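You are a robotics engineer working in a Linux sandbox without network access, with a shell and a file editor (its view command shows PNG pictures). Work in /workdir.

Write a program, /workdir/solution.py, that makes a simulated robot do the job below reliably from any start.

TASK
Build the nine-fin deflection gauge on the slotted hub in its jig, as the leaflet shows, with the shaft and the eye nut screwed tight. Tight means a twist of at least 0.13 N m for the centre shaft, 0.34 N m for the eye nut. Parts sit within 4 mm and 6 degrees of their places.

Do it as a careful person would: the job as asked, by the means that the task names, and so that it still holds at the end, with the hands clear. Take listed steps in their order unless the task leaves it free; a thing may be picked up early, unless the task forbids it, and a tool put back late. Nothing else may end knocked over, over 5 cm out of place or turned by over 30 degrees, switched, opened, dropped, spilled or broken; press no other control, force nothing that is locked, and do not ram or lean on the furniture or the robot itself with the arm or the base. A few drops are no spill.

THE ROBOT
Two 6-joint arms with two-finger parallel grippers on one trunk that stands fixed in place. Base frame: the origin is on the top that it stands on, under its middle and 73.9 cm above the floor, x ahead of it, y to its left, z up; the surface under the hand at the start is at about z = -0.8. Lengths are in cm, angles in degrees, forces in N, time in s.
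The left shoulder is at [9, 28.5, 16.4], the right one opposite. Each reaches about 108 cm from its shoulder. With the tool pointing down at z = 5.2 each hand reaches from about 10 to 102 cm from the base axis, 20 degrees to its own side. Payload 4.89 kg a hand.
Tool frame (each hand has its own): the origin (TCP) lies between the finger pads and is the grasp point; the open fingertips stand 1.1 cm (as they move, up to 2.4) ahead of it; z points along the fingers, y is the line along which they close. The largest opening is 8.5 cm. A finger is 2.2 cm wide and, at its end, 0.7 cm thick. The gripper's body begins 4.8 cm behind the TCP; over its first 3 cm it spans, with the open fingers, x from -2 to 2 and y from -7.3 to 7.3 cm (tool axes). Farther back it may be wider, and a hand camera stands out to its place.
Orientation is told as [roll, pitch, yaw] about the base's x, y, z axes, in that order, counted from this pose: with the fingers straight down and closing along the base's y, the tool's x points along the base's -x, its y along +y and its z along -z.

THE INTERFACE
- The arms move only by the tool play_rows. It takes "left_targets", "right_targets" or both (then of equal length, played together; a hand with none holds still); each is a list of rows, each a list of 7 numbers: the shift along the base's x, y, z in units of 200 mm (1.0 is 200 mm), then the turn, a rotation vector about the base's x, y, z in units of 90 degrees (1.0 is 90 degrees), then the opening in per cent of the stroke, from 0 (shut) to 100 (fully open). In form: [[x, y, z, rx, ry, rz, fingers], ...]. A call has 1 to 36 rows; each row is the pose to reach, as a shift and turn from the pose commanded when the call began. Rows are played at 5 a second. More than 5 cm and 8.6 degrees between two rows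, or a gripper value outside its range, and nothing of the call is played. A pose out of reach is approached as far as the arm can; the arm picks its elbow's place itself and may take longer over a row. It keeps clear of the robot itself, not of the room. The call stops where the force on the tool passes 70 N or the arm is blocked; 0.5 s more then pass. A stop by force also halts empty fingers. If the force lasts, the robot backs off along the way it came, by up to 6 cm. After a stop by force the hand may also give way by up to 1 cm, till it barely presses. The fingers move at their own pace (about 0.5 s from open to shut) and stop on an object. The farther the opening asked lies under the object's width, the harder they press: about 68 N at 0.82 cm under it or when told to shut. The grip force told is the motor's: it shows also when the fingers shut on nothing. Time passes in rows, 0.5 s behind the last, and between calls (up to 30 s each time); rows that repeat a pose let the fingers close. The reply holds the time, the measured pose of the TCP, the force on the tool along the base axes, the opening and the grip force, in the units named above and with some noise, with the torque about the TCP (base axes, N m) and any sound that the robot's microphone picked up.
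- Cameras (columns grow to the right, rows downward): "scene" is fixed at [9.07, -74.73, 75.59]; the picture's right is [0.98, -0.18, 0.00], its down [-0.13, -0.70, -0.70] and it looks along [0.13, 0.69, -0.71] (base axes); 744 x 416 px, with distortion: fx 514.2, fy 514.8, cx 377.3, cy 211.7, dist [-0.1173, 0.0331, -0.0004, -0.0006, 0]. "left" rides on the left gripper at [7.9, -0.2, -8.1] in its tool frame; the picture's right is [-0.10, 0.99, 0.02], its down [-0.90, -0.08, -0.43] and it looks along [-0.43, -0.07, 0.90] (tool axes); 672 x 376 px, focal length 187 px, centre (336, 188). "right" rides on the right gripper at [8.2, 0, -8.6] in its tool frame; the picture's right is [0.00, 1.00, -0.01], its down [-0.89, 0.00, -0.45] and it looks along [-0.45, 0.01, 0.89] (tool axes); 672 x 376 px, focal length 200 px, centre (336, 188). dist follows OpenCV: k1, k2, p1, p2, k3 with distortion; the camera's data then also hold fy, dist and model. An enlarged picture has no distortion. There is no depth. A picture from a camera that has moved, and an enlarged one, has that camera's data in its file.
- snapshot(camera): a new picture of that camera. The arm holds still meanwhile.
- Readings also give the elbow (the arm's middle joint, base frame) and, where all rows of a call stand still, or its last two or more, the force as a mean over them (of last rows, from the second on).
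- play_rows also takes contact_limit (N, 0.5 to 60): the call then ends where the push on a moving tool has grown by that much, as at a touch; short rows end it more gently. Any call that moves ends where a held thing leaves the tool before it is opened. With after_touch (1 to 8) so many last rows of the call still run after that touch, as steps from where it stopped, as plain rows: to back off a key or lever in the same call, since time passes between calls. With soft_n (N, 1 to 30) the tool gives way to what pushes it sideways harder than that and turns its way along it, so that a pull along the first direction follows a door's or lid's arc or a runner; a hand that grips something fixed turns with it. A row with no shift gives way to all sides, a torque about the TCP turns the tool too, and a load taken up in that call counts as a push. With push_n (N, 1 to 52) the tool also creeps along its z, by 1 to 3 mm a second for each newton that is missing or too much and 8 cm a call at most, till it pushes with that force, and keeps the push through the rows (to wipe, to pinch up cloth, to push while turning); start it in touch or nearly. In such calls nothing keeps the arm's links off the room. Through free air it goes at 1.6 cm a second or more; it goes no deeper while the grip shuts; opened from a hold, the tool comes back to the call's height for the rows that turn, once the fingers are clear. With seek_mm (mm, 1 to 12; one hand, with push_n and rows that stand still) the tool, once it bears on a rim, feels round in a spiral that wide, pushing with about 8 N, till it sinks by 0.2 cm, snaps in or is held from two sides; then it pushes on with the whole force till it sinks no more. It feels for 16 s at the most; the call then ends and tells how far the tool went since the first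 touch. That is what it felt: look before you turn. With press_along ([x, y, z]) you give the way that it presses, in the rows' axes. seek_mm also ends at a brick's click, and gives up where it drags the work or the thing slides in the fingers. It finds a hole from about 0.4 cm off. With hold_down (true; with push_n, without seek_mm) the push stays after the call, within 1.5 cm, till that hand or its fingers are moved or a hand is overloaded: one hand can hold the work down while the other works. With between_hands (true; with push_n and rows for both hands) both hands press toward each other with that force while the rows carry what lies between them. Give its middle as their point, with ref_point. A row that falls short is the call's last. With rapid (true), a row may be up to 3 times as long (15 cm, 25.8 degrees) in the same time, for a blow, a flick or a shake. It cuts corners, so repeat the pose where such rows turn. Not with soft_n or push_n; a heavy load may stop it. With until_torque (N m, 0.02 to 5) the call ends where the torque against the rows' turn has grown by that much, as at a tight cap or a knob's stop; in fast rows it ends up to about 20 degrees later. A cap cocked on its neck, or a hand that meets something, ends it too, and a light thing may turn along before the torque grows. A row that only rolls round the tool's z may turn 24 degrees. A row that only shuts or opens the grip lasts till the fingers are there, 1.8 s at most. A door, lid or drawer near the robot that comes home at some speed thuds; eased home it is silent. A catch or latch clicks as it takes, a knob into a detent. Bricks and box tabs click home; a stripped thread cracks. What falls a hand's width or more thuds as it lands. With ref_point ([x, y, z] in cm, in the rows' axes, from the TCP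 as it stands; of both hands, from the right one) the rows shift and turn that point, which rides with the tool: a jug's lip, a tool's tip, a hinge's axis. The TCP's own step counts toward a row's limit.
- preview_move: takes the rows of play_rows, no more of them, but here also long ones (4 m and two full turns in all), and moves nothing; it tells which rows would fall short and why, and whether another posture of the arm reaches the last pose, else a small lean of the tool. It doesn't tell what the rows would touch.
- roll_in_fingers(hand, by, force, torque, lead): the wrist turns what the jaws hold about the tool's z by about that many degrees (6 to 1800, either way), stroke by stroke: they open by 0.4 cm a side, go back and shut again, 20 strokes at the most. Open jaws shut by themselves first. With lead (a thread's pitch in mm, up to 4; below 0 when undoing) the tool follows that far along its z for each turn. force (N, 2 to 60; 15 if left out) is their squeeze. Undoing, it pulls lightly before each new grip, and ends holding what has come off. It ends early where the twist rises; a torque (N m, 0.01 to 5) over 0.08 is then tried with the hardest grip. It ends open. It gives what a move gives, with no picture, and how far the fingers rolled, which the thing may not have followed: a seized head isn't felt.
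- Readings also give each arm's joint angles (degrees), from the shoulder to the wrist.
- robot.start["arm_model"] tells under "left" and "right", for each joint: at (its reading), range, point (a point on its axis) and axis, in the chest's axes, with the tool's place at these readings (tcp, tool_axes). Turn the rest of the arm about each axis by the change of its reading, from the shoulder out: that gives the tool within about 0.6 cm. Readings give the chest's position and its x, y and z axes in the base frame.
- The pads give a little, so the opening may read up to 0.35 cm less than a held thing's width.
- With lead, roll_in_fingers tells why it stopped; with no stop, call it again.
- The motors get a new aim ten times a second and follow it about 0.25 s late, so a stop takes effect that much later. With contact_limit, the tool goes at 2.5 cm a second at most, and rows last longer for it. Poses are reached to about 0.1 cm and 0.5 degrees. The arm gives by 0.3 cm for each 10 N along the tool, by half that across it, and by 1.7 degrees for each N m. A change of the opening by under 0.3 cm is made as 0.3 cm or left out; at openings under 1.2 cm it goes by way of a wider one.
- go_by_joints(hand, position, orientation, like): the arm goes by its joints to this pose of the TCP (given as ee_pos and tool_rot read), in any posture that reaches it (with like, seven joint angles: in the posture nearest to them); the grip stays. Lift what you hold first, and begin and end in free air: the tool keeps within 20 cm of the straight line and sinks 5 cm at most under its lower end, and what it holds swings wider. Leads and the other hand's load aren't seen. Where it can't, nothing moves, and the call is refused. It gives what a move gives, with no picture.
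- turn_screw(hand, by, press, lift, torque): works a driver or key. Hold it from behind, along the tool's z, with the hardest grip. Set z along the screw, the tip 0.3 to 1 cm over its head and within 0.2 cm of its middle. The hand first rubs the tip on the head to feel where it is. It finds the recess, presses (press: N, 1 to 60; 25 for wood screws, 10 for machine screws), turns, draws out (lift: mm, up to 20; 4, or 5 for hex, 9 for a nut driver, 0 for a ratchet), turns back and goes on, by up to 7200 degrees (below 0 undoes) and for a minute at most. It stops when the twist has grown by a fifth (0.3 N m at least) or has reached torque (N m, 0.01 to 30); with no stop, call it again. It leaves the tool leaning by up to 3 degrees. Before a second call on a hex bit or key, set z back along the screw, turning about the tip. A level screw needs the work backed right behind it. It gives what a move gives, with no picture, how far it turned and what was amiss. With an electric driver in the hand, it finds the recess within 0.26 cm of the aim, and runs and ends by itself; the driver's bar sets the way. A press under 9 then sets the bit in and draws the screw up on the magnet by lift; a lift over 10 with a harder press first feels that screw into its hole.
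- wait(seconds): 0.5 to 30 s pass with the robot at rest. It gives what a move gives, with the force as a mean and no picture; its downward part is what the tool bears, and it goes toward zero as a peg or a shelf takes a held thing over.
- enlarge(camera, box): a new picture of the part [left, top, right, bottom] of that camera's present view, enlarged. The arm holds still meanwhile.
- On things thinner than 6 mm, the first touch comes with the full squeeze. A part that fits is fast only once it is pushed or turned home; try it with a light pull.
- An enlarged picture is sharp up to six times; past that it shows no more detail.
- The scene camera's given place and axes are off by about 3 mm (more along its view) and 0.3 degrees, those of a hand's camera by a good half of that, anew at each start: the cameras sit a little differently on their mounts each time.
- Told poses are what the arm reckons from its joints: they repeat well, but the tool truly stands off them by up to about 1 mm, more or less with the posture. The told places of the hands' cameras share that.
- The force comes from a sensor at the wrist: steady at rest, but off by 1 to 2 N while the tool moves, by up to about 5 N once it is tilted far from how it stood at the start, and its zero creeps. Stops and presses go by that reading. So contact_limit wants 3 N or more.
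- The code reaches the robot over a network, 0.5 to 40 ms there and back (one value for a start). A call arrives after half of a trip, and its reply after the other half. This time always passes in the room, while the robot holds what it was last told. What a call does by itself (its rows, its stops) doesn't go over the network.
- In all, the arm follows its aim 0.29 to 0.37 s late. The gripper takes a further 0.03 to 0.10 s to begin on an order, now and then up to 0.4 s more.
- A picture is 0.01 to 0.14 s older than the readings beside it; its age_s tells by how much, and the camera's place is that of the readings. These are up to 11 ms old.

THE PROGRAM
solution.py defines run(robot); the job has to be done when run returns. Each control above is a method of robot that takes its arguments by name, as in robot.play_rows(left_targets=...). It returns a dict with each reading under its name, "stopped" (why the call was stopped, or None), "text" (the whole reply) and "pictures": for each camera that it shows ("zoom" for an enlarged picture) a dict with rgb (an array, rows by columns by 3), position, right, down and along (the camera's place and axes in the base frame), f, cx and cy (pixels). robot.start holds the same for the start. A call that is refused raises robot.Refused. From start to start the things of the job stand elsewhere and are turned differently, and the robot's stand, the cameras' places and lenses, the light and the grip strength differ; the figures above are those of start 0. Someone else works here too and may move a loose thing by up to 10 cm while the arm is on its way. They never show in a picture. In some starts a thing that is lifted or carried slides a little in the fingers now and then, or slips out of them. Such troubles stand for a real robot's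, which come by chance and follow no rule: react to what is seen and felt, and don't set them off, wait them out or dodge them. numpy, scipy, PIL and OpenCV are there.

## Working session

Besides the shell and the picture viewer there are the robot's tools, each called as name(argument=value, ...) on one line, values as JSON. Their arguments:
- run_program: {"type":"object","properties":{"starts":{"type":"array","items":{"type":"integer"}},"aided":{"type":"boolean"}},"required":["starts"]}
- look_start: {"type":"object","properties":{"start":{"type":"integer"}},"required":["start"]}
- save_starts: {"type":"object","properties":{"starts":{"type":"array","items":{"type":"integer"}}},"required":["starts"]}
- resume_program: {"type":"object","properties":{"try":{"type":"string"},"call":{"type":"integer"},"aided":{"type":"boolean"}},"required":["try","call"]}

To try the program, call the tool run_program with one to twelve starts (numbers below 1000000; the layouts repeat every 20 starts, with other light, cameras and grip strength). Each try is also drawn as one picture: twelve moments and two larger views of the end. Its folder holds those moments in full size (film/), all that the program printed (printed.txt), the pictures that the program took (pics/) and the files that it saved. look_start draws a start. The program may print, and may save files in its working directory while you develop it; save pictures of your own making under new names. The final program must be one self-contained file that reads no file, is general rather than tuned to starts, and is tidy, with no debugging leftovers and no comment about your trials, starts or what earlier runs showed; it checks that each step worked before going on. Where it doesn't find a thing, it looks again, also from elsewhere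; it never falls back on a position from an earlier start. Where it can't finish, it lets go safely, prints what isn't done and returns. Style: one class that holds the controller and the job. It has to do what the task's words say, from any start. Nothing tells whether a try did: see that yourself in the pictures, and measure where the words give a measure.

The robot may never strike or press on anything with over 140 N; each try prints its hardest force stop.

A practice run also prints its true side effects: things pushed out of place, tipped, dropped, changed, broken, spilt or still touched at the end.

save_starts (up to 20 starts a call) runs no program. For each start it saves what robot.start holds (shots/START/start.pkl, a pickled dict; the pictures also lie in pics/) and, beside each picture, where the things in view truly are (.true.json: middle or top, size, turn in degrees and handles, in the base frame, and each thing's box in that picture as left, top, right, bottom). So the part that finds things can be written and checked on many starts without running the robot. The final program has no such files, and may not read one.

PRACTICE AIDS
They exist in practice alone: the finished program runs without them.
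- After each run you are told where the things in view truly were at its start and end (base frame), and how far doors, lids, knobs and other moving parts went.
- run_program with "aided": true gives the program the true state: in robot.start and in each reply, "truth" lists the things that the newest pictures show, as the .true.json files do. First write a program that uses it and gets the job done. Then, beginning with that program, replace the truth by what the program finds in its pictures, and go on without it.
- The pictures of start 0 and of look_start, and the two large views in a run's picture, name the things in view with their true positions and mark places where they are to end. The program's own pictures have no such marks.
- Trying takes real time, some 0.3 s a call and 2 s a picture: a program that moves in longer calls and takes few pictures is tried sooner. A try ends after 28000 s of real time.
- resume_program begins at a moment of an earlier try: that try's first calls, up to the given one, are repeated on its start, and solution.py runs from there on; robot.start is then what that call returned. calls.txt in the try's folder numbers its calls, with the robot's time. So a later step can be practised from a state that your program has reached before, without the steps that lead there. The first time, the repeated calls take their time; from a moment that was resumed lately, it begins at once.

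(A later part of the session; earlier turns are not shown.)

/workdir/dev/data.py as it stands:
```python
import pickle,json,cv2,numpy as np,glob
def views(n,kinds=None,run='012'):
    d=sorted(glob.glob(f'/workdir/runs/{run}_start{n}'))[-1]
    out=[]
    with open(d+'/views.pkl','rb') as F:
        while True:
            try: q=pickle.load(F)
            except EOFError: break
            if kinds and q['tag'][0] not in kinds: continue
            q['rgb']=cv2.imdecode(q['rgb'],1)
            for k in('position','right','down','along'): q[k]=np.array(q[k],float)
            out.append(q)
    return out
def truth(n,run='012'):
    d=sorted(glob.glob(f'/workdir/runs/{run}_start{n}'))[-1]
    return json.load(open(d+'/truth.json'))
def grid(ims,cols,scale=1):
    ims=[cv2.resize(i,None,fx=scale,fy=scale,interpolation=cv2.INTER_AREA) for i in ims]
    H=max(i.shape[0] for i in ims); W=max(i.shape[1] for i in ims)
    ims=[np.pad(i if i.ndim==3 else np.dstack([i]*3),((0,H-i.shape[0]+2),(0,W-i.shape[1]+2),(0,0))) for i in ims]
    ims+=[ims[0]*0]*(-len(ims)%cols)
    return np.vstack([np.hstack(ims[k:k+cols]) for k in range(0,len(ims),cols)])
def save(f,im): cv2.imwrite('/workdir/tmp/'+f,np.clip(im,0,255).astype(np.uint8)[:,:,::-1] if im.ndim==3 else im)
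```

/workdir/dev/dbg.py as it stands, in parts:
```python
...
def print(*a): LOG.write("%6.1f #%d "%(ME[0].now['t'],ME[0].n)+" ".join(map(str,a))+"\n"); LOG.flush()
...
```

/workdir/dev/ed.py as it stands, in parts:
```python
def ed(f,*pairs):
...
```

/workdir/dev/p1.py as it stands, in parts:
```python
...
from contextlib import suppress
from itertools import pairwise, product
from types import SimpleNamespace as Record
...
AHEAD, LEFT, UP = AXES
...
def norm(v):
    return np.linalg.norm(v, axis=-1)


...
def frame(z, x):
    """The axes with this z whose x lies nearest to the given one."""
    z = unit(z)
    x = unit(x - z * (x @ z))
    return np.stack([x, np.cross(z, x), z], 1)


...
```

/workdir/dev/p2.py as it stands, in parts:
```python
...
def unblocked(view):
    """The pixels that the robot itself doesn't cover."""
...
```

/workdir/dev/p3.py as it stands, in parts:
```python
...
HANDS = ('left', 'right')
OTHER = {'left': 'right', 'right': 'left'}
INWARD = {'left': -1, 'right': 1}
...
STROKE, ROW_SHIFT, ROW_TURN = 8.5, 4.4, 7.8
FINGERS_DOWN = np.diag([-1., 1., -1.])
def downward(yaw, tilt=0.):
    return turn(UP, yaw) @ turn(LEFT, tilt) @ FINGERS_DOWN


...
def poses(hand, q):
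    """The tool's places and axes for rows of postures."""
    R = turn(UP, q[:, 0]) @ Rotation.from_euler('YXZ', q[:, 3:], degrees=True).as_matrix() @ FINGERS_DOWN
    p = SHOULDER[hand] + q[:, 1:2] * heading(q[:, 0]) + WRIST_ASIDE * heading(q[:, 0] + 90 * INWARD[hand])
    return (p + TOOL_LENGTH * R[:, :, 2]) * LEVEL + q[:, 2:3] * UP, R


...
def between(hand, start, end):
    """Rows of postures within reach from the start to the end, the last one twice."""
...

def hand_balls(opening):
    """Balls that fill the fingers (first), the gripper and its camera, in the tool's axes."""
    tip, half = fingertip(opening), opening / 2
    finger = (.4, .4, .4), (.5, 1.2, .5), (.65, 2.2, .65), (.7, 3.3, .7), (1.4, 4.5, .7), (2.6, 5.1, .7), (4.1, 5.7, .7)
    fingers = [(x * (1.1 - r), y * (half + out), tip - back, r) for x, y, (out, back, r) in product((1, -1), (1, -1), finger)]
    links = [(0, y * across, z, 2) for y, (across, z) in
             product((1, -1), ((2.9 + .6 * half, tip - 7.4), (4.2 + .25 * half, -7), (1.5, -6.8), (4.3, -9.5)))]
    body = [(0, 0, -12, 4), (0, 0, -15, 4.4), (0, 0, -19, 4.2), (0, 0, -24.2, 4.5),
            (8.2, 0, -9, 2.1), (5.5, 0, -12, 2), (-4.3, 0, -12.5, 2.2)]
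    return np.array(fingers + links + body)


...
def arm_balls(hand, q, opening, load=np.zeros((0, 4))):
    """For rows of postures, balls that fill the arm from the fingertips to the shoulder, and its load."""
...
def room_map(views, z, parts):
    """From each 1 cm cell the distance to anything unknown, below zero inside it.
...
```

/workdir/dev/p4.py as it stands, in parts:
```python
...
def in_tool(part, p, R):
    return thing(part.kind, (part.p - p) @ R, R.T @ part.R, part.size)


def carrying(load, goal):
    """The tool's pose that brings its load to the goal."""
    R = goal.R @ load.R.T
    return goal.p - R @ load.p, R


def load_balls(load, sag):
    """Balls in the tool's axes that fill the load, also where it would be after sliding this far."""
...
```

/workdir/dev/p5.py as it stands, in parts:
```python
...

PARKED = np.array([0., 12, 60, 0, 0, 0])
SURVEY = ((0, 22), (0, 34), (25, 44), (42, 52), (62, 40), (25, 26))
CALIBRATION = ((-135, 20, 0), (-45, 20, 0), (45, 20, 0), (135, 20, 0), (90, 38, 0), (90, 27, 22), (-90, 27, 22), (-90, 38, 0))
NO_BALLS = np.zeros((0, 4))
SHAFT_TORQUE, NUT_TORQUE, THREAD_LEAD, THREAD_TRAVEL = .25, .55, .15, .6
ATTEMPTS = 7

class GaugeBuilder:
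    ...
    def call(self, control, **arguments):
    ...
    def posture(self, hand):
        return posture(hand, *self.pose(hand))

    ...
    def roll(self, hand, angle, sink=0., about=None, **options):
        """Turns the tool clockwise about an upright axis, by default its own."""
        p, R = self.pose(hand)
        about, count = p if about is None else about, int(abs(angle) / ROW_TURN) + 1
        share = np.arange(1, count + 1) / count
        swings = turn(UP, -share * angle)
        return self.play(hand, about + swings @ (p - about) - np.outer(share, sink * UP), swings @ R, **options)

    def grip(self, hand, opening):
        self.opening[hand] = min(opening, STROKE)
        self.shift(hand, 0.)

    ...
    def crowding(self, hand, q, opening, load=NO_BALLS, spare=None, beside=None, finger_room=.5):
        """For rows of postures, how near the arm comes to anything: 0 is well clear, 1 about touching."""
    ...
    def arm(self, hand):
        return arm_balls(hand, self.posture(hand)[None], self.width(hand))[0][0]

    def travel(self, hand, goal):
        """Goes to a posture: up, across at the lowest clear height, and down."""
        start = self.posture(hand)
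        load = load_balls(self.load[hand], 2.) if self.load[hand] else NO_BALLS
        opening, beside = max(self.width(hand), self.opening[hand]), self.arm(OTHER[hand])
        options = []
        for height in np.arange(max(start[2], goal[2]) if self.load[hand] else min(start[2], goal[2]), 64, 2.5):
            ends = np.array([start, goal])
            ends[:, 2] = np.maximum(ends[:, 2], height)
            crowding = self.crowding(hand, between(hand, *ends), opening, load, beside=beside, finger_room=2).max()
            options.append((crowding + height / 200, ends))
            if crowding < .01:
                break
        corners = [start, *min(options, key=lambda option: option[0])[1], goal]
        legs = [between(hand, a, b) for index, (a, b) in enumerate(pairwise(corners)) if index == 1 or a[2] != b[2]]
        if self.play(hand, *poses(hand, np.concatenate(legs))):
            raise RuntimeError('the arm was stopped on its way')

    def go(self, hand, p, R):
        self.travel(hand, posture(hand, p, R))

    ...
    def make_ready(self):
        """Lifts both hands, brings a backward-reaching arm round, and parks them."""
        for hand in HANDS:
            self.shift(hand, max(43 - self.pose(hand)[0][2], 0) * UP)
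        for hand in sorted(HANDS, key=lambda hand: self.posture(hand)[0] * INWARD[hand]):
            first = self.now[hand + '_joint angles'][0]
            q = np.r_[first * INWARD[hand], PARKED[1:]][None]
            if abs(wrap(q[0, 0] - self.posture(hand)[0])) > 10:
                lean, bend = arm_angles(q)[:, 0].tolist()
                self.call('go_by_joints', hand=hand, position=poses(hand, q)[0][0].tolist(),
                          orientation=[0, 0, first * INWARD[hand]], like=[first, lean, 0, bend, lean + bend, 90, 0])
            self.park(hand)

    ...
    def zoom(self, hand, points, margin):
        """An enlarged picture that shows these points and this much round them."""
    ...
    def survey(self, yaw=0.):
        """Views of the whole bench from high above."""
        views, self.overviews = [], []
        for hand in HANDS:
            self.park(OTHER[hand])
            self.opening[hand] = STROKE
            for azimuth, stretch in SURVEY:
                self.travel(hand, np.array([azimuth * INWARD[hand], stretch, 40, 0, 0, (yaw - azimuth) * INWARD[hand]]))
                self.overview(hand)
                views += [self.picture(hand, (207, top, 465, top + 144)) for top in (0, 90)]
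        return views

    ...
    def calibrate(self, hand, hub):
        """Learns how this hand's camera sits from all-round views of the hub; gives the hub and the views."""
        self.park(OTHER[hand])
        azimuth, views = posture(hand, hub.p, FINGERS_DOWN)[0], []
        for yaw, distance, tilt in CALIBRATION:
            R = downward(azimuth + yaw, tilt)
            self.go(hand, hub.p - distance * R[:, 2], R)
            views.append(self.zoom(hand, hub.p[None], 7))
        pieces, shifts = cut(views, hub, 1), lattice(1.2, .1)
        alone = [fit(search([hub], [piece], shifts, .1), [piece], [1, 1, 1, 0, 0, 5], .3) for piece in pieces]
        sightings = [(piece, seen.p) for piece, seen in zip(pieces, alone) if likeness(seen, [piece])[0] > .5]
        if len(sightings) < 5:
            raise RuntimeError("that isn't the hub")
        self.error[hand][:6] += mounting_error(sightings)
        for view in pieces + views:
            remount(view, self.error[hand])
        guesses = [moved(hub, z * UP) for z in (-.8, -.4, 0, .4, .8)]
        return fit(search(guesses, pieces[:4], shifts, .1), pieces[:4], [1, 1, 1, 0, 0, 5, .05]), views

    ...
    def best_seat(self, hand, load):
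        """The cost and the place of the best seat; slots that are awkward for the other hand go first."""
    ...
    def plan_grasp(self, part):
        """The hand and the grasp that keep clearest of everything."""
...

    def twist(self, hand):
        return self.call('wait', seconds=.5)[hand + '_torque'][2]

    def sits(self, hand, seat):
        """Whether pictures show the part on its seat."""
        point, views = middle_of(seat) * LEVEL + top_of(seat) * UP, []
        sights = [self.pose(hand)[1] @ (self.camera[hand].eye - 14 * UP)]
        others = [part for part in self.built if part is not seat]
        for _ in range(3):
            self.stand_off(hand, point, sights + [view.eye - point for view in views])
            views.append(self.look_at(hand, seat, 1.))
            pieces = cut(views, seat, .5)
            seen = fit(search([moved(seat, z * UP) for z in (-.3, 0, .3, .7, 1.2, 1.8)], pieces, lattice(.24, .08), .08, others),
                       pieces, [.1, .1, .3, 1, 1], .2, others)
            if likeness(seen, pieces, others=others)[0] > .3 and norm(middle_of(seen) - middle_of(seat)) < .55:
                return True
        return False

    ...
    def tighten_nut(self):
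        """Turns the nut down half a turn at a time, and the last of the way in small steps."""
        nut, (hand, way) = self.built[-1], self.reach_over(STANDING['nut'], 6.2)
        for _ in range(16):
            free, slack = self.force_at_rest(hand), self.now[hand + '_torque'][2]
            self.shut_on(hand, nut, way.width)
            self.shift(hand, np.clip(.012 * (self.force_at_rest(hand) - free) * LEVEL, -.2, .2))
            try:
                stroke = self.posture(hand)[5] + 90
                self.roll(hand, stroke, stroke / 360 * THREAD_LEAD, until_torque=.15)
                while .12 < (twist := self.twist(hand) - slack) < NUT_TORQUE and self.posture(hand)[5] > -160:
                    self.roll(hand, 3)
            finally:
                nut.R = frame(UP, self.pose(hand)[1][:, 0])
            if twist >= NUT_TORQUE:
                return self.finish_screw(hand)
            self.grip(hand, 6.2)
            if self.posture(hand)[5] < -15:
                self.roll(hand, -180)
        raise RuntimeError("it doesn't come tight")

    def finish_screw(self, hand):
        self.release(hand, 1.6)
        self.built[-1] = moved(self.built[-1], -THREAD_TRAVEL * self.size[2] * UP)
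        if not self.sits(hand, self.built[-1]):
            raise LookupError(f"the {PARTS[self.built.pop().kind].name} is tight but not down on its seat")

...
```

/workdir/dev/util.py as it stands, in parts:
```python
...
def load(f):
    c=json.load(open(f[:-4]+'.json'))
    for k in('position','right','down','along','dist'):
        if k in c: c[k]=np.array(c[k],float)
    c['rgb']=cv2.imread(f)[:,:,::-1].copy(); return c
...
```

```bash
cd /workdir && cat dev/p2.py; sed -n 120,206p dev/p1.py
```

```text
# ---------------------------------------------------------------- pictures

def view_of(picture, hand, tool):
    told = np.stack([picture['right'], picture['down'], picture['along']], 1)
    eye = np.array(picture['position'], float)
    return Record(rgb=picture['rgb'], f=picture['f'], centre=np.array([picture['cx'], picture['cy']]) - .5,
                  told_eye=eye, told_axes=told, eye=eye, axes=told, hand=hand, tool=tool, blind=np.zeros((0, 4)))


def remount(view, error):
    """Corrects the camera's told place by a shift and a turn in the tool's axes and a shift of the arm."""
    view.eye = view.told_eye + view.tool @ error[:3] + error[6:]
    view.axes = turn(view.tool @ error[3:6]) @ view.told_axes


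def project(view, points):
    q = ((points - view.eye) @ view.axes).astype(np.float32)
    return q[..., :2] * np.float32(view.f) / np.maximum(q[..., 2:], 1e-3) + view.centre.astype(np.float32)


def shown(view, pixels, margin=2):
    height, width = view.rgb.shape[:2]
    x, y = pixels[..., 0], pixels[..., 1]
    return (x > margin) & (y > margin) & (x < width - 1 - margin) & (y < height - 1 - margin)


def sample(image, pixels):
    flat = pixels.reshape(len(pixels), -1, 2)
    return cv2.remap(image, flat, None, cv2.INTER_LINEAR).reshape(pixels.shape[:-1] + image.shape[2:])


def blur(image, sigma):
    return cv2.GaussianBlur(image, (0, 0), sigma)


def tones(rgb):
    """The colours, mixed and scaled so that the wood's grain and the noise make steps of about one."""
    image = blur(np.sqrt(rgb.astype(np.float32) + 8), .7)
    steps = np.concatenate([(image[1::3, ::3] - image[:-1:3, ::3]).reshape(-1, 3),
                            (image[::3, 1::3] - image[::3, :-1:3]).reshape(-1, 3)])
    calm = steps[norm(steps) <= np.percentile(norm(steps), 80)]
    spread, mix = np.linalg.eigh(calm.T @ calm / len(calm))
    return cv2.transform(image, (mix / np.sqrt(spread + .02 * spread.max() + 1e-6)).T)


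def edge_field(tone):
    """For each pixel twice the direction across its edge, as a vector that is 1 long on a clear edge."""
    dx, dy = (cv2.Sobel(tone, cv2.CV_32F, *order, scale=1 / 8) for order in ((1, 0), (0, 1)))
    xx, yy, xy = (cv2.transform(a, np.ones((1, 3))) for a in (dx * dx, dy * dy, dx * dy))
    return np.dstack([xx - yy, 2 * xy]) / (xx + yy + 12)[..., None]


def cut(views, part, margin):
    """The pieces of these views that show the part, made ready for measuring."""
    pieces = []
    for view in views:
        corners = at(part, DRAWINGS[part.kind].box)
        depth = (corners - view.eye) @ view.axes[:, 2]
        pixels, pixel = project(view, corners), depth.mean() / view.f
        if depth.min() < 2:
            continue
        low = np.maximum(pixels.min(0) - (margin + 2) / pixel, 0).astype(int)
        high = np.minimum(pixels.max(0) + (margin + 2) / pixel, view.rgb.shape[1::-1]).astype(int)
        if (high - low).min() > 16 and shown(view, pixels).sum() >= 2:
            piece = Record(**vars(view))
            piece.rgb, piece.centre, piece.pixel = view.rgb[low[1]:high[1], low[0]:high[0]], view.centre - low, pixel
            piece.tone = tones(piece.rgb)
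            piece.field = edge_field(piece.tone)
            pieces.append(piece)
    return pieces


def seen_edges(part, view, others=()):
    """Points on the part's edges that the view can show, their tangents and the ways across them."""
    points, tangents = outline(part, view.eye)
    sight = unit(points - view.eye)
    across = np.cross(tangents, sight)
    keep = shown(view, project(view, points)) & (norm(across) > (np.arange(len(points)) * .618) % 1 * .8 + .05)
    balls = view.blind[:, :3] - view.eye
    along = sight @ balls.T
    keep &= ~((norm(balls) ** 2 - along ** 2 < view.blind[:, 3] ** 2) & (along > 0)
              & (along < norm(points - view.eye)[:, None])).any(1)
    for other in others:
        keep[keep] = ~hidden(points[keep], view.eye, other)
    return points[keep], tangents[keep], unit(across[keep])


def likeness(part, pieces, shifts=np.zeros((1, 3)), others=(), step=0.):
    """For each shift of the part, the share of its edges that the pictures show."""
    total, count = np.zeros(len(shifts)), 20
    for view in pieces:
        points, tangents, _ = seen_edges(part, view, others)
        if len(points):
            dx, dy = unit(project(view, points + .1 * tangents) - project(view, points)).T
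            field = blur(view.field, max(.5 * step / view.pixel, .3))
            found = sample(field, project(view, points + shifts[:, None]))
            total -= found[..., 0] @ (dx * dx - dy * dy) + found[..., 1] @ (2 * dx * dy)
            count += len(points)
    return total / count


def search(guesses, pieces, shifts, step, others=()):
    """The guess and shift that the pictures bear out best."""
    scores = np.array([likeness(guess, pieces, shifts, others, step) for guess in guesses])
    which, where = np.unravel_index(scores.argmax(), scores.shape)
    return moved(guesses[which], shifts[where])


def edge_offsets(view, points, tangents, across, reach):
    """How far across each point the picture's edge lies, and how clear it is."""
    step = max(reach / 6, .7 * view.pixel)
    offsets = np.arange(-7.5, 8) * step
    probes = (points[:, None, None] + offsets[:, None, None] * across[:, None, None]
              + np.array([-.07, 0, .07])[:, None] * tangents[:, None, None])
    rise = norm(np.diff(sample(view.tone, project(view, probes)).mean(2), axis=1))
    middle = np.arange(-6, 7) * step
    before, here, after = rise[:, :-2], rise[:, 1:-1], rise[:, 2:]
    clear = here ** 2 / (here ** 2 + 12 * step / view.pixel) * (here >= before) * (here > after)
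    best = (clear * np.sqrt(np.sqrt(here)) * np.exp(-(middle / max(reach, 2 * view.pixel)) ** 2 * 2)).argmax(1)
    pick = np.arange(len(points)), best
    fine = .5 * (after - before)[pick] / np.maximum((2 * here - before - after)[pick], 1e-6)
    return middle[best] + np.clip(fine, -.5, .5) * step, clear[pick]


def fit(part, pieces, slack, reach=.4, others=(), axes=AXES):
    """Lays the part's edges on those in the pictures.

    slack tells how far it may shift along and turn about the axes, and grow in width and height.
    """
    slack, gone = np.r_[slack, np.zeros(8 - len(slack))], np.zeros(8)
    for reach in np.r_[np.geomspace(reach, .08, 5), .08]:
        middle = at(part, DRAWINGS[part.kind].box.mean(0))
        rows, offsets, weights, widths = [], [], [], []
        for view in pieces:
            points, tangents, across = seen_edges(part, view, others)
            if len(points):
                offset, clear = edge_offsets(view, points, tangents, across, reach)
                growth = (points - part.p) @ part.R * (across @ part.R)
                rows.append(np.c_[across @ axes, np.radians(np.cross(points - middle, across) @ axes),
                                  growth[:, :2].sum(1), growth[:, 2]] * slack)
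                offsets.append(offset)
                weights.append(clear / (.05 ** 2 + (3 * view.pixel) ** 2))
                widths.append(np.full(len(points), max(reach / 2, view.pixel)))
        if not rows:
            break
        rows, offsets, weights, widths = map(np.concatenate, (rows, offsets, weights, widths))
        step = np.zeros(8)
        for _ in range(4):
            weighted = rows.T * weights / (1 + ((offsets - rows @ step) / widths) ** 2) ** 2
            step = np.linalg.solve(weighted @ rows + np.eye(8), weighted @ offsets - gone)
        gone += step
        step *= slack
        R = turn(axes @ step[3:6])
        part = thing(part.kind, middle + axes @ step[:3] + R @ (part.p - middle), R @ part.R,
                     part.size * (1 + step[[6, 6, 7]]))
    return part


def mounting_error(sightings):
    """The camera's mounting error under which the (view, place) sightings of one thing agree.

    The thing's place and size and a lean of the whole wrist are reckoned along with it.
    """
    slack = np.r_[np.repeat([.2, .15, .15, 10], 3), .1]
    mean = np.mean([place for _, place in sightings], 0)
    rows, gaps = [], []
    for view, place in sightings:
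        ray = place - view.eye
        swing = np.radians(np.cross(AXES, ray).T)
        weight = (AXES - .85 * np.outer(unit(ray), unit(ray))) / .02
        rows.append(weight @ np.c_[view.tool, swing @ view.tool, swing, -AXES, ray] * slack)
        gaps.append(weight @ (mean - place))
    rows, gaps = np.concatenate(rows), np.concatenate(gaps)
    return (np.linalg.solve(rows.T @ rows + np.eye(len(slack)), rows.T @ gaps) * slack)[:6]


# ---------------------------------------------------------------- searching the whole bench

CORNER, EXTENT = np.array([-20., -72., 0.]), np.array([104, 140, 50])
FINE = 8


def unblocked(view):
    """The pixels that the robot itself doesn't cover."""
    mask = np.zeros(view.rgb.shape[:2], np.uint8)
    mask[2:-2, 2:-2] = 1
    rim = heading(np.arange(12) * 30.)
    for ball in view.blind:
        sight = ball[:3] - view.eye
        if sight @ view.axes[:, 2] > ball[3] + .3:
            pixels = project(view, ball[:3] + 1.1 * ball[3] * rim @ frame(sight, view.axes[:, 0]).T)
            cv2.fillConvexPoly(mask, np.clip(pixels, -9999, 9999).astype(np.int32), 0)
    return mask


def from_above(view, image, corner, cells, scale=FINE):
    """The image redrawn on the level plane through the corner; columns run along x, rows along y."""
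    lens = np.array([[view.f, 0, view.centre[0]], [0, view.f, view.centre[1]], [0, 0, 1]])
    plane = lens @ view.axes.T @ np.c_[AHEAD / scale, LEFT / scale, corner - view.eye]
    return cv2.warpPerspective(image, plane, tuple(map(int, cells)), flags=cv2.INTER_LINEAR | cv2.WARP_INVERSE_MAP)


def footprint(view, z):
    """The part of the bench's plan that the view shows at this height: its corner, size and slices."""
    height, width = view.rgb.shape[:2]
    rays = np.c_[(np.array(list(product((0, width), (0, height)))) - view.centre) / view.f, np.ones(4)] @ view.axes.T
    spots = (view.eye + rays * (z - view.eye[2]) / np.minimum(rays[:, 2:], -.2) - CORNER)[:, :2] * FINE
    low = np.clip(spots.min(0), 0, EXTENT[:2] * FINE - 8).astype(int)
    high = np.clip(spots.max(0), low + 8, EXTENT[:2] * FINE).astype(int)
    return np.r_[CORNER[:2] + low / FINE, z], high - low, np.s_[low[1]:high[1], low[0]:high[0]]


def plan_fields(views, heights):
    """For each height, the edges that the views agree on."""
    total = np.zeros((len(heights), *EXTENT[1::-1] * FINE, 3), np.float32)
    for view in views:
        tone, mask = tones(view.rgb), view.unblocked
        for layer, z in zip(total, heights):
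            corner, cells, place = footprint(view, z)
            valid = cv2.erode(from_above(view, mask, corner, cells), None, iterations=2)
            layer[place] += np.dstack([edge_field(from_above(view, tone, corner, cells)) * valid[..., None], valid])
    return total[..., :2] / (total[..., 2:] + 1)


def peaks(score, count, apart):
    """The cells of the highest summits of a map, as (row, column)."""
    top = np.argwhere((score == cv2.dilate(score, np.ones((2 * apart + 1,) * 2))) & (score > 0))
    return top[np.argsort(-score[tuple(top.T)])[:count]]


def candidates(views, guesses, heights, count):
    """The places where the edges that a guess has at these heights show best."""
    fields, best, which = plan_fields(views, heights), 0, 0
    for index, guess in enumerate(guesses):
        points, tangents = outline(guess, guess.p + (1, 1, 300))
        cells = np.round((points - guess.p)[:, 1::-1] * FINE).astype(int)
        half, twice, score, used = abs(cells).max() + 2, heading(2 * bearing(tangents)), 0, 0
        for field, z in zip(fields, heights):
            near = (abs(points[:, 2] - z) < .6) & (abs(tangents[:, 2]) < .5)
            used += near.sum()
            for channel in (0, 1):
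                kernel = np.zeros((2 * half + 1,) * 2, np.float32)
                np.add.at(kernel, tuple((cells[near] + half).T), -twice[near, channel])
                score = score + cv2.filter2D(field[..., channel], -1, blur(kernel, .6), borderType=cv2.BORDER_CONSTANT)
        which, best = np.where(score / used > best, index, which), np.maximum(best, score / used)
    return [moved(guesses[which[row, column]], (CORNER + (column / FINE, row / FINE, 0)) * LEVEL)
            for row, column in peaks(best, count, FINE)]


def hub_candidates(views):
    """Places with a nine-fold pattern of dark slots, the clearest first."""
    x, y = np.meshgrid(*[np.arange(-4 * FINE, 4 * FINE + 1) / FINE] * 2)
    band = (abs(np.hypot(x, y) - 3.1) < .8).astype(np.float32)
    wave = band / band.sum() * np.exp(9j * np.arctan2(y, x))
    found = []
    for view in views:
        corner, cells, _ = footprint(view, HUB_HEIGHT - .5)
        dark = -np.log(from_above(view, cv2.cvtColor(view.rgb, cv2.COLOR_RGB2GRAY), corner, cells) + np.float32(15))
        swing = cv2.filter2D(dark, -1, wave.real) + 1j * cv2.filter2D(dark, -1, wave.imag)
        mean, square = (cv2.filter2D(a, -1, band / band.sum()) for a in (dark, dark * dark))
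        score = abs(swing) / np.sqrt(abs(square - mean * mean) + .01)
        for row, column in peaks(score, 1, FINE):
            found.append((score[row, column], thing('hub', corner + (column / FINE, row / FINE, 0),
                                                    turn(UP, np.angle(swing[row, column], deg=True) / 9), (.95, .95, 1))))
    return [hub for _, hub in sorted(found, key=lambda pair: -pair[0])]


def bench_height(views, middle, span):
    """The height at which the views show the same grain of the wood round this point."""
    greys = [np.log(cv2.cvtColor(view.rgb, cv2.COLOR_RGB2GRAY) + np.float32(15)) for view in views]
    grains = [np.tanh((blur(grey, 1) - blur(grey, 5)) * 30) * view.unblocked for grey, view in zip(greys, views)]
    heights, scores = middle[2] + np.arange(-span, span, .05), []
    for z in heights:
        plans = np.array([from_above(view, grain, np.r_[middle[:2] - 16, z], (320, 320), 10)
                          for view, grain in zip(views, grains)])
        scores.append((plans.sum(0) ** 2 - (plans ** 2).sum(0)).sum())
    return heights[np.argmax(scores)]


    inside = body.filled[row, column] > 0
    return inside & (abs(q[..., 1]) < body.thickness / 2 - GRAIN) if body.thickness else inside


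def drawing(*bodies, marks=()):
    creases = np.concatenate([b.creases for b in bodies] + [np.reshape(marks, (-1, 4, 3))])
    skin = np.concatenate([b.skin for b in bodies])
    points = np.concatenate([creases[:, 0], skin[:, 0]])
    return Record(bodies=bodies, creases=creases, skin=skin,
                  box=np.array(list(product(*zip(points.min(0), points.max(0))))))


def slot_marks():
    """The rims and the throats of the hub's nine chamfered slots."""
    marks = []
    for Z, (grow, z) in product(turn(UP, np.arange(9) * 40.), ((0, -.15), (.15, 0))):
        corners = np.array([(x, y * (.3 + grow), z) for x, y in
                            ((2.1, -1), (4.42 + grow, -1), (4.42 + grow, 1), (2.1, 1), (2.1, -1))])
        for a, b in list(zip(corners, corners[1:]))[:3 if grow else 4]:
            marks += [(Z @ q, Z @ unit(b - a), UP, UP) for q in strung(a, b)]
    return marks


def ring(bore, radius, height):
    return drawing(solid([(bore, 0), (radius, 0), (radius, height), (bore, height)]))


HUB_HEIGHT, STUD_HEIGHT = 6.27, 2.17
SHAFT_HEIGHT, FIN_HEIGHT, TAB_HEIGHT, FIN_WIDTH = 16.8, 14.26, 1.81, 5.15
EYE_HEIGHT, EYE_RADIUS = 3.57, 1.8
FIN_END = [(0, 0), (2.25, 0), (2.25, TAB_HEIGHT), (3.4, TAB_HEIGHT), (FIN_WIDTH, 3.87)]
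DRAWINGS = {
    'hub': drawing(solid([(0, -2), (5.58, -2), (5.58, -.13), (5.45, 0), (1.58, 0), (1.58, .65), (.5, .65),
                          (.5, STUD_HEIGHT), (0, STUD_HEIGHT)]), marks=slot_marks()),
    'shaft': drawing(solid([(0, 0), (1.275, 0), (1.275, 11.6), (.745, 11.6), (.745, 15.23), (.49, 15.4),
                            (.45, SHAFT_HEIGHT), (0, SHAFT_HEIGHT)])),
    'fin': drawing(solid(FIN_END + [(x, FIN_HEIGHT - z) for x, z in FIN_END[::-1]], thickness=.53)),
    'cap': drawing(solid([(.78, 0), (5.58, 0), (5.58, 1.85), (4.95, 2.4), (1.6, 2.4), (1.6, 4.1), (.78, 4.1)])),
    'washer': ring(.78, 1.72, .5),
    'collar': ring(.78, 2.05, .9),
    'nut': drawing(solid([(.5, 0), (1.37, 0), (1.37, 1.4), (.5, 1.4)]),
                   solid([(EYE_RADIUS + .485 * c, .485 * s) for c, s, _ in heading(np.arange(36) * 10.)],
                         smooth=True, R=turn(AHEAD, 90.), p=(0, 0, EYE_HEIGHT))),
}


def thing(kind, p, R, size):
    return Record(kind=kind, p=np.array(p, float), R=R, size=np.array(size, float))


def moved(part, shift=0., R=AXES):
    return thing(part.kind, part.p + shift, R @ part.R, part.size)


def at(part, points):
    """Where points of the drawing lie in the room."""
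    return part.p + (np.asarray(points) * part.size) @ part.R.T


def local(part, points):
    return (points - part.p) @ part.R / part.size


RAY = np.r_[.08, .16, .3:4:.2, 4:18:.4]


def hidden(points, eye, part):
    """Which of these points the part hides from the eye."""
    start = local(part, points)
    probes = start[:, None] + RAY[:, None] * unit(local(part, eye) - start)[:, None]
    return np.any([within(body, probes).any(1) for body in DRAWINGS[part.kind].bodies], 0)


def outline(part, eye):
    """Points and tangents of the part's edges as seen from the eye."""
    creases, skin = DRAWINGS[part.kind].creases, DRAWINGS[part.kind].skin
    origin = local(part, eye)
    creases = creases[np.einsum('nkj,nj->nk', creases[:, 2:], unit(origin - creases[:, 0])).max(1) > .04]
    sight = unit(origin - skin[:, 0])
    grazed = abs((skin[:, 1] * sight).sum(1)) < abs((skin[:, 2] * sight).sum(1))
    points = np.concatenate([creases[:, 0], skin[grazed, 0]])
    tangents = np.concatenate([creases[:, 1], np.cross(skin[grazed, 1], skin[grazed, 2])])
    sunk = np.r_[(creases[:, 2] == creases[:, 3]).all(1), np.zeros(grazed.sum())]
    seen = ~hidden(at(part, points + .15 * np.outer(sunk, UP)), eye, part)
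    return at(part, points[seen]), unit((tangents[seen] * part.size) @ part.R.T)
```

```bash
cd /workdir
cat > tmp/t21.py <<'E'
exec(open('/workdir/dev/t.py').read())
import pickle,glob
def stock(f):
    a,b,s=pickle.load(open(f,'rb'))
    def un(d):
        v=Record(**d); v.rgb=cv2.imdecode(v.rgb,1); v.unblocked=unblocked(v); return v
    return [un(d) for d in a],[un(d) for d in b],Record(**s)
if __name__=='__main__':
    vs,ov,s=stock('/workdir/runs/017_start103/stock0089.pkl')
    save('a.png',grid([v.rgb for v in vs[:12]],3,.7))
E
OMP_NUM_THREADS=1 python tmp/t21.py
```

```text
(no output)
```

View /workdir/tmp/a.png

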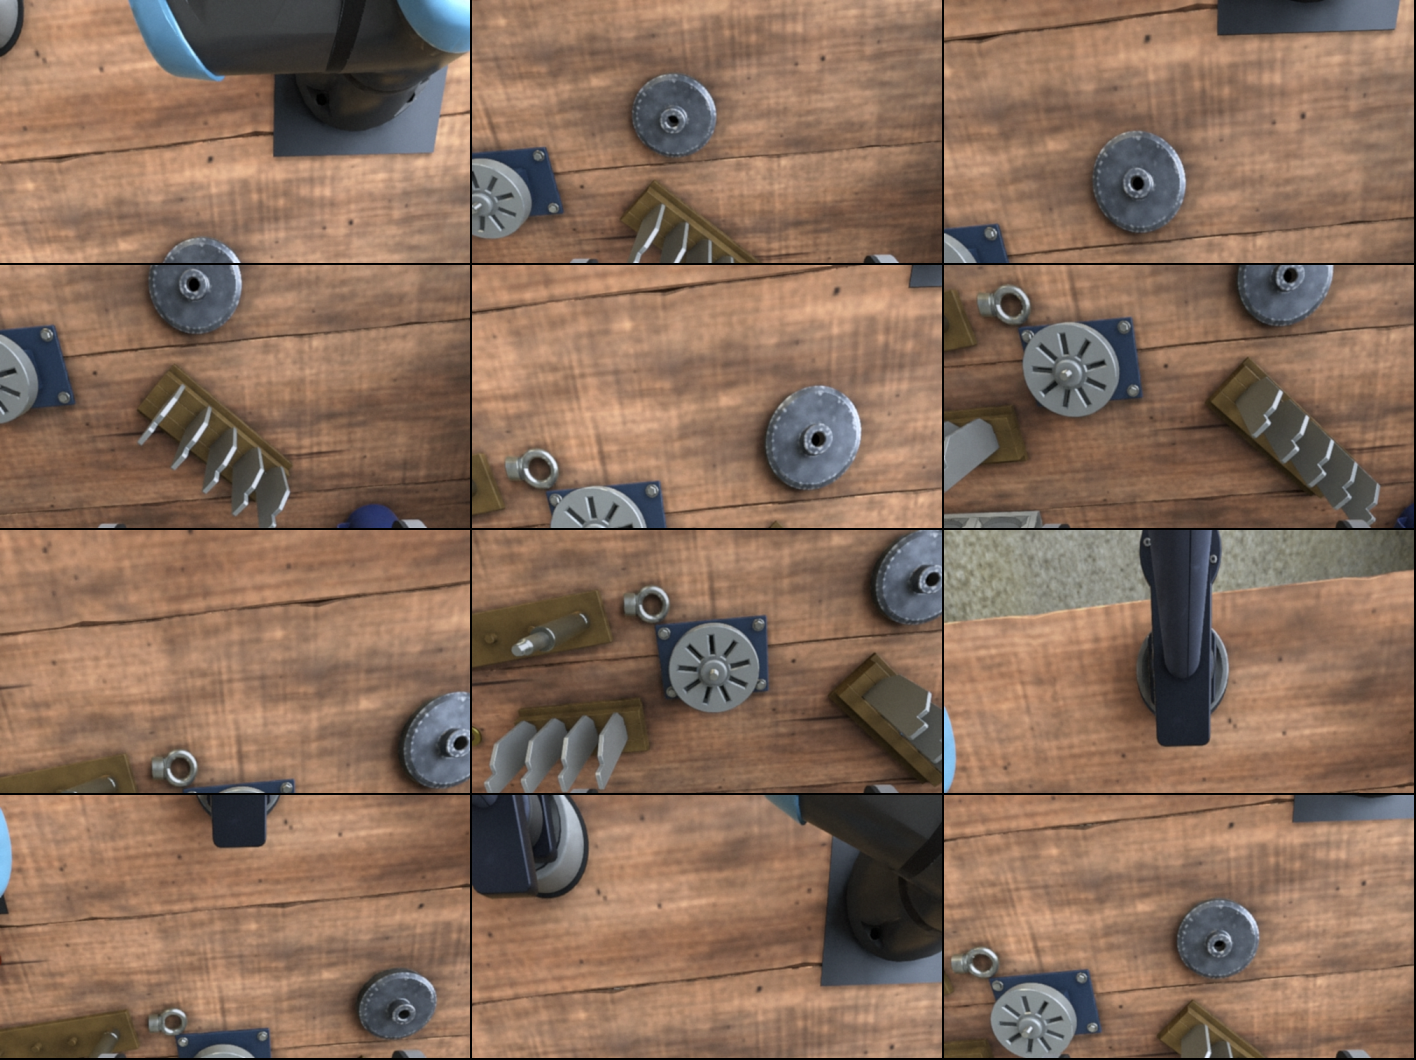

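View /workdir/runs/017_start103/o0136_m_fin.jpg

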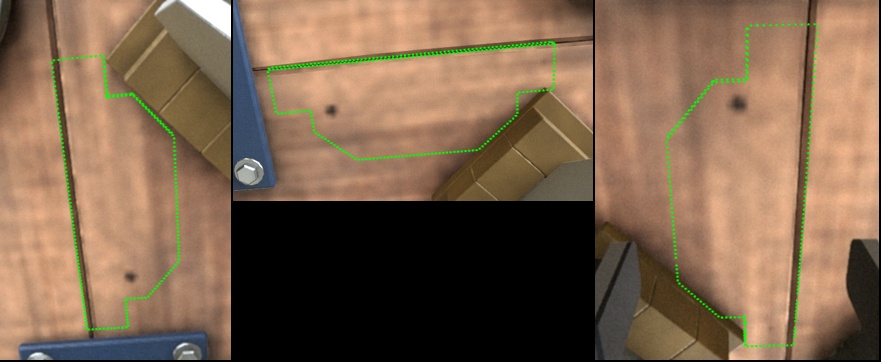

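```bash
cd /workdir && export OMP_NUM_THREADS=1 && cat > tmp/t22.py <<'E'
exec(open('/workdir/dev/t.py').read())
import pickle
class K(GaugeBuilder):
    def __init__(s,d,n):
        vars(s).update(pickle.load(open(f'/workdir/runs/{d}/state{n:04d}.pkl','rb'))); z=np.load(f'/workdir/runs/{d}/room.npz'); s.room=Record(floor=z['floor'],distance=z['distance'].astype(np.float32))
        s.P={h:tuple(a[0] for a in poses(h,PARKED[None])) for h in HANDS}
    def pose(s,h): return s.P[h]
    def width(s,h): return s.opening[h]
    def play(s,h,p,R,**o):
        q=posture(h,p,R); b=arm_balls(h,q,s.opening[h])[0]; o=s.arm(OTHER[h])
        D=norm(b[:,:,None,:3]-o[:,:3])-b[:,:,None,3]-o[:,3]; i=np.unravel_index(D.argmin(),D.shape)
        print('   ',h,'rows',len(p),'top %.0f'%p[:,2].max(),'gap %.1f'%D.min(),[int(k) for k in i],'crowd %.2f'%s.crowding(h,q,s.opening[h],beside=o).max(),'end',q[-1].round()); s.P[h]=p[-1],R[-1]
if __name__=='__main__':
  for P in ([0.,12,60,0,0,0],[0.,10,72,0,0,0]):
    PARKED=np.array(P); print(P)
    k=K('017_start107',397); part=[p for p in k.loose if p.kind=='collar'][0]; w=k.plan_grasp(part); print(w.hand,w.cost)
    k.opening[w.hand]=w.opening; k.go(w.hand,w.hover,w.R); k.load[w.hand]=in_tool(part,w.p,w.R); seat=k.best_seat(w.hand,k.load[w.hand])[1]; p,R=carrying(k.load[w.hand],seat); k.go(w.hand,p+4*UP,R)
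    import glob; n=sorted(int(f[-8:-4]) for f in glob.glob('/workdir/runs/017_start109/state*.pkl') if int(f[-8:-4])<317)[-1]
    k=K('017_start109',n); part=[p for p in k.loose if p.kind=='fin'][0]; w=k.plan_grasp(part); print(w.hand,w.cost)
    k.opening[w.hand]=w.opening; k.go(w.hand,w.hover,w.R); k.load[w.hand]=in_tool(part,w.p,w.R); k.loose=[p for p in k.loose if p is not part]; seat=k.best_seat(w.hand,k.load[w.hand])[1]; p,R=carrying(k.load[w.hand],seat); k.go(w.hand,p+5.5*UP,R)
    for hub in ((27,13,6),(24,15,6)):
      k.P={h:tuple(a[0] for a in poses(h,PARKED[None])) for h in HANDS}; hub=np.array(hub,float); az=posture('right',hub,FINGERS_DOWN)[0]; k.opening['right']=8.5; k.loose=[];k.built=[];k.racks=[]; k.room=room_map([],0,[])
      for yaw,d,t in CALIBRATION[3:]:
        R=downward(az+yaw,t); k.go('right',hub-d*R[:,2],R)
E
python tmp/t22.py; awk '$1>598 && $1<634' runs/017_start109/log.txt | cut -c1-150
```

```text
[0.0, 12, 60, 0, 0, 0]
left 0.6952764630462277
    left rows 30 top 58 gap 7.9 [28, 40, 60] crowd 0.00 end [-68.  85.   5.   0.   0.   8.]
    left rows 41 top 63 gap -6.1 [15, 44, 28] crowd 49.33 end [-47.  51.  30.   0.   0.  21.]
right 1.2302254455731771
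    right rows 30 top 59 gap 4.9 [28, 27, 60] crowd 0.00 end [ 69.  74.  18.   0.   0. 155.]
    right rows 39 top 64 gap -6.8 [12, 39, 36] crowd 53.55 end [ 56.  49.  21.   0.   0. 134.]
    right rows 41 top 60 gap 3.8 [24, 27, 27] crowd 0.00 end [ 56.  57.  26.   0.   0. 135.]
    right rows 13 top 44 gap 6.0 [3, 39, 27] crowd 0.00 end [56. 57. 44.  0.  0. 90.]
    right rows 27 top 62 gap -2.1 [16, 37, 32] crowd 25.84 end [ 74.  65.  31.   7. -21.  71.]
    right rows 53 top 61 gap -2.1 [8, 37, 32] crowd 25.64 end [ 37.  56.  31.   8.  21. -69.]
    right rows 8 top 44 gap 6.5 [6, 38, 27] crowd 0.00 end [ 56.  57.  44.   0.   0. -90.]
    right rows 46 top 62 gap 0.1 [28, 27, 27] crowd 12.68 end [ 60.  58.  26.   0.   0. 135.]
    right rows 37 top 64 gap -0.0 [15, 27, 27] crowd 13.22 end [60. 58. 44.  0.  0. 90.]
    right rows 32 top 64 gap -2.0 [22, 39, 40] crowd 24.89 end [ 77.  65.  31.   7. -21.  71.]
    right rows 57 top 64 gap -2.1 [6, 39, 40] crowd 25.41 end [ 41.  57.  31.   7.  21. -70.]
    right rows 27 top 61 gap -1.4 [20, 40, 13] crowd 21.15 end [ 60.  58.  44.   0.   0. -90.]
[0.0, 10, 72, 0, 0, 0]
left 0.6952764630462277
    left rows 31 top 70 gap 7.9 [29, 40, 60] crowd 0.00 end [-68.  85.   5.   0.   0.   8.]
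    left rows 23 top 35 gap 7.3 [7, 44, 14] crowd 0.00 end [-47.  51.  30.   0.   0.  21.]
right 0.9600077758510686
    right rows 30 top 70 gap 4.9 [28, 27, 60] crowd 0.00 end [ 69.  74.  18.   0.   0. 155.]
    right rows 19 top 39 gap 3.3 [4, 44, 21] crowd 0.13 end [ 56.  49.  21.   0.   0. 134.]
 598.1 #298   caught False [-0.7  0.2  0. ]
 604.1 #303   lower short -0.12 push [0.3 0.1 0.8]
 611.2 #307   sits 0.67 fin at [23.4   3.35 10.06] tilt 0.1 yaw -130 | off [-0.1   0.05 -0.04] tilt 0 yaw -130.0
 611.2 #307    sits True [-0.03 -0.04 -0.05]
 611.2 #307 MOUNT fin 10 cpu 31
 611.2 #307   plan right cost 1.13 [ 69.  74.  12.   0.   0. 155.] cam -1.0
 614.8 #309   measure 0.65 fin at [20.04 31.42  6.57] tilt 0.0 yaw -137 | off [-0.06  0.02 -0.03] tilt 0 yaw -137.0
 614.8 #309   plan right cost 1.13 [ 69.  74.  12.   0.   0. 155.] cam -1.0
 622.2 #312   measure 0.64 fin at [20.07 31.4   6.37] tilt 0.0 yaw -137 | off [-0.03  0.   -0.23] tilt 0 yaw -137.0
 627.7 #315   shut 0.49 of 0.47 [-0.4, 0.5, 0.3] 79.5
 631.2 #317    > play_rows ['right hand out of reach, approached as far as the arm can: row 7 (row 7: the arm would meet the other arm; short by 2.0 c
 631.2 #317 fin: the arm didn't get there
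 632.1 #318    > play_rows ['right hand out of reach, approached as far as the arm can: row 1 (row 1: the arm would meet the other arm; short by 1.9 cTraceback (most recent call last):
  File "/workdir/tmp/t22.py", line 24, in <module>
    R=downward(az+yaw,t); k.go('right',hub-d*R[:,2],R)
                          ~~~~^^^^^^^^^^^^^^^^^^^^^^^^
  File "/workdir/dev/p5.py", line 144, in go
    self.travel(hand, posture(hand, p, R))
    ~~~~~~~~~~~^^^^^^^^^^^^^^^^^^^^^^^^^^^
  File "/workdir/dev/p5.py", line 138, in travel
    corners = [start, *min(options, key=lambda option: option[0])[1], goal]
                       ~~~^^^^^^^^^^^^^^^^^^^^^^^^^^^^^^^^^^^^^^^
ValueError: min() iterable argument is empty
```

```bash
cd /workdir && cat dev/ed.py && cat > tmp/e.py <<'E'
exec(open('dev/ed.py').read())
ed('p5.py',
"PARKED = np.array([0., 12, 60, 0, 0, 0])","PARKED = np.array([0., 10, 72, 0, 0, 0])",
"NO_BALLS =","""# how much of the shift and of the wrist's turn is done at a route's middle corner, and how far that bulges out
DETOURS = ((.5, .5, 0), (0, 1, 0), (1, 0, 0), (.5, .5, 10), (.5, .5, -10))
COLLISION = 4
NO_BALLS =""",
".25, .55, .15, .6",".25, .5, .15, .6",
"ATTEMPTS = 7","ATTEMPTS = 10",
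("    def travel(self","    def go(self"),'''    def route(self, hand, goal):
        """Rows of postures to the goal: up, across and down, as low and as straight as is clear."""
        start = self.posture(hand)
        load = load_balls(self.load[hand], 2.) if self.load[hand] else NO_BALLS
        crowding = partial(self.crowding, hand, opening=max(self.width(hand), self.opening[hand]),
                           beside=self.arm(OTHER[hand]))
        given, options = crowding(np.array([start, goal])).max(), []
        lowest = (max if self.load[hand] else min)(start[2], goal[2])
        for (shifted, turned, bulge), height in product(DETOURS, np.arange(lowest, max(lowest + 1, 58), 2.5)):
            ends = np.array([start, goal])
            ends[:, 2] = np.maximum(ends[:, 2], height)
            corner = ends[0] + np.repeat([shifted, turned], 3) * (ends[1] - ends[0]) + (0, bulge, 0, 0, 0, 0)
            straight = (shifted, turned, bulge) == DETOURS[0]
            across = through(hand, *ends) if straight else through(hand, ends[0], corner, ends[1])
            up, down = through(hand, start, ends[0]), through(hand, ends[1], goal)
            worst = max(crowding(across, load=load, finger_room=2).max(), crowding(np.r_[up, down]).max() - given)
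            options.append((worst + height / 200 + .15 * (not straight), np.r_[up, across, down]))
            if worst < .01:
                break
        cost, q = min(options, key=lambda option: option[0])
        if cost > COLLISION + given:
            raise RuntimeError('there is no clear way')
        return q

    def travel(self, hand, goal):
        if self.play(hand, *poses(hand, self.route(hand, goal))):
            raise RuntimeError('the arm was stopped on its way')

''',
"q = np.r_[first * INWARD[hand], PARKED[1:]][None]","q = np.array([[first * INWARD[hand], 12, 60, 0, 0, 0]])",
"for top in (0, 90)]","for top in (0, 90, 170)[:2 + (stretch > 30)]]",
"""            self.go(hand, hub.p - distance * R[:, 2], R)
            views.append(self.zoom(hand, hub.p[None], 7))
""","""            q = posture(hand, hub.p - distance * R[:, 2], R)
            if self.crowding(hand, q[None], STROKE)[0] < 1:
                self.travel(hand, q)
                views.append(self.zoom(hand, hub.p[None], 7))
""",
("            try:\n                stroke = self","            self.grip(hand, 6.2)"),'''            stroke = self.posture(hand)[5] + 90
            try:
                if self.roll(hand, stroke, stroke / 360 * THREAD_LEAD, until_torque=.15) and self.nip_up(hand, slack):
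                    break
            finally:
                nut.R = frame(UP, self.pose(hand)[1][:, 0])
''',
("                self.roll(hand, -180)\n","    def finish_screw"),'''                self.roll(hand, -180)
        else:
            raise RuntimeError("it doesn't come tight")
        self.finish_screw(hand)

''',
("    def twist(self","    def sits"),'''    def twist(self, hand):
        return self.call('wait', seconds=.5)[hand + '_torque'][2]

    def nip_up(self, hand, slack):
        """Turns on in small steps; tells whether the twist at rest came up to the nut's torque."""
        for _ in range(16):
            self.roll(hand, 1.5)
            if self.twist(hand) - slack > NUT_TORQUE:
                return True
        return False

''')
ed('p1.py',"from itertools","from functools import partial\nfrom itertools")
ed('p3.py',"def hand_balls",'''def through(hand, *corners):
    legs = [between(hand, a, b) for a, b in pairwise(corners) if abs(a - b).max() > 1e-6]
    return np.concatenate(legs or [corners[:1]])


def hand_balls''')
E
python tmp/e.py; sed -i 's/for P in (\[0.,12,60,0,0,0\],/for P in (/; s/\[0.,10,72,0,0,0\]):/[0.,10,72,0,0,0],):/' tmp/t22.py; time OMP_NUM_THREADS=1 python tmp/t22.py
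```

```text
def ed(f,*pairs):
    f='/workdir/dev/'+f; s=open(f).read()
    for a,b in zip(pairs[::2],pairs[1::2]):
        if isinstance(a,tuple):
            assert s.count(a[0])==1,(a,s.count(a[0])); i=s.index(a[0]); j=s.index(a[1],i+1) if a[1] else len(s); s=s[:i]+b+s[j:]
        else:
            assert s.count(a)==1,(a,s.count(a)); s=s.replace(a,b)
    open(f,'w').write(s)
[0.0, 10, 72, 0, 0, 0]
left 0.6952764630462277
    left rows 33 top 72 gap 7.9 [30, 40, 60] crowd 0.00 end [-68.  85.   5.   0.   0.   8.]
    left rows 23 top 35 gap 7.3 [7, 44, 14] crowd 0.00 end [-47.  51.  30.   0.   0.  21.]
right 0.9600077758510686
    right rows 32 top 72 gap 4.9 [29, 27, 60] crowd 0.00 end [ 69.  74.  18.   0.   0. 155.]
    right rows 19 top 36 gap 5.7 [4, 44, 21] crowd 0.00 end [ 56.  49.  21.   0.   0. 134.]
    right rows 74 top 72 gap 7.6 [46, 39, 27] crowd 0.00 end [ 56.  57.  26.   0.   0. 135.]
    right rows 14 top 44 gap 10.1 [4, 39, 27] crowd 0.00 end [56. 57. 44.  0.  0. 90.]Traceback (most recent call last):
  File "/workdir/tmp/t22.py", line 24, in <module>
    R=downward(az+yaw,t); k.go('right',hub-d*R[:,2],R)
                          ~~~~^^^^^^^^^^^^^^^^^^^^^^^^
  File "/workdir/dev/p5.py", line 157, in go
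    self.travel(hand, posture(hand, p, R))
    ~~~~~~~~~~~^^^^^^^^^^^^^^^^^^^^^^^^^^^
  File "/workdir/dev/p5.py", line 153, in travel
    if self.play(hand, *poses(hand, self.route(hand, goal))):
                                    ~~~~~~~~~~^^^^^^^^^^^^
  File "/workdir/dev/p5.py", line 149, in route
    raise RuntimeError('there is no clear way')
RuntimeError: there is no clear way

real	0m1.468s
user	0m1.367s
sys	0m0.081s
```

```bash
cd /workdir && cat > tmp/t23.py <<'E'
__name__='x'; exec(open('/workdir/tmp/t22.py').read())
k=K('017_start109',307); k.loose=[];k.built=[];k.racks=[]; k.room=room_map([],0,[]); k.opening['right']=8.5
a=np.array([56,57,44,0,0,90.]); b=np.array([74,65,31,7,-21,71.])
print(k.crowding('right',between('right',a,b),8.5), k.crowding('right',between('right',PARKED,np.array([56,57,26,0,0,135.])),8.5))
print(k.room.distance.min(),k.room.distance.max())
k.P['right']=tuple(x[0] for x in poses('right',a[None]))
k.travel('right',b)
E
OMP_NUM_THREADS=1 python tmp/t23.py
```

```text
[0.    0.    0.    0.    0.067 0.067] [0. 0. 0. 0. 0. 0. 0. 0. 0. 0. 0. 0. 0. 0. 0. 0. 0. 0. 0. 0. 0. 0. 0. 0. 0. 0.]
1.0 180.08331
    right rows 8 top 44 gap 3.5 [6, 39, 59] crowd 0.07 end [ 74.  65.  31.   7. -21.  71.]
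```

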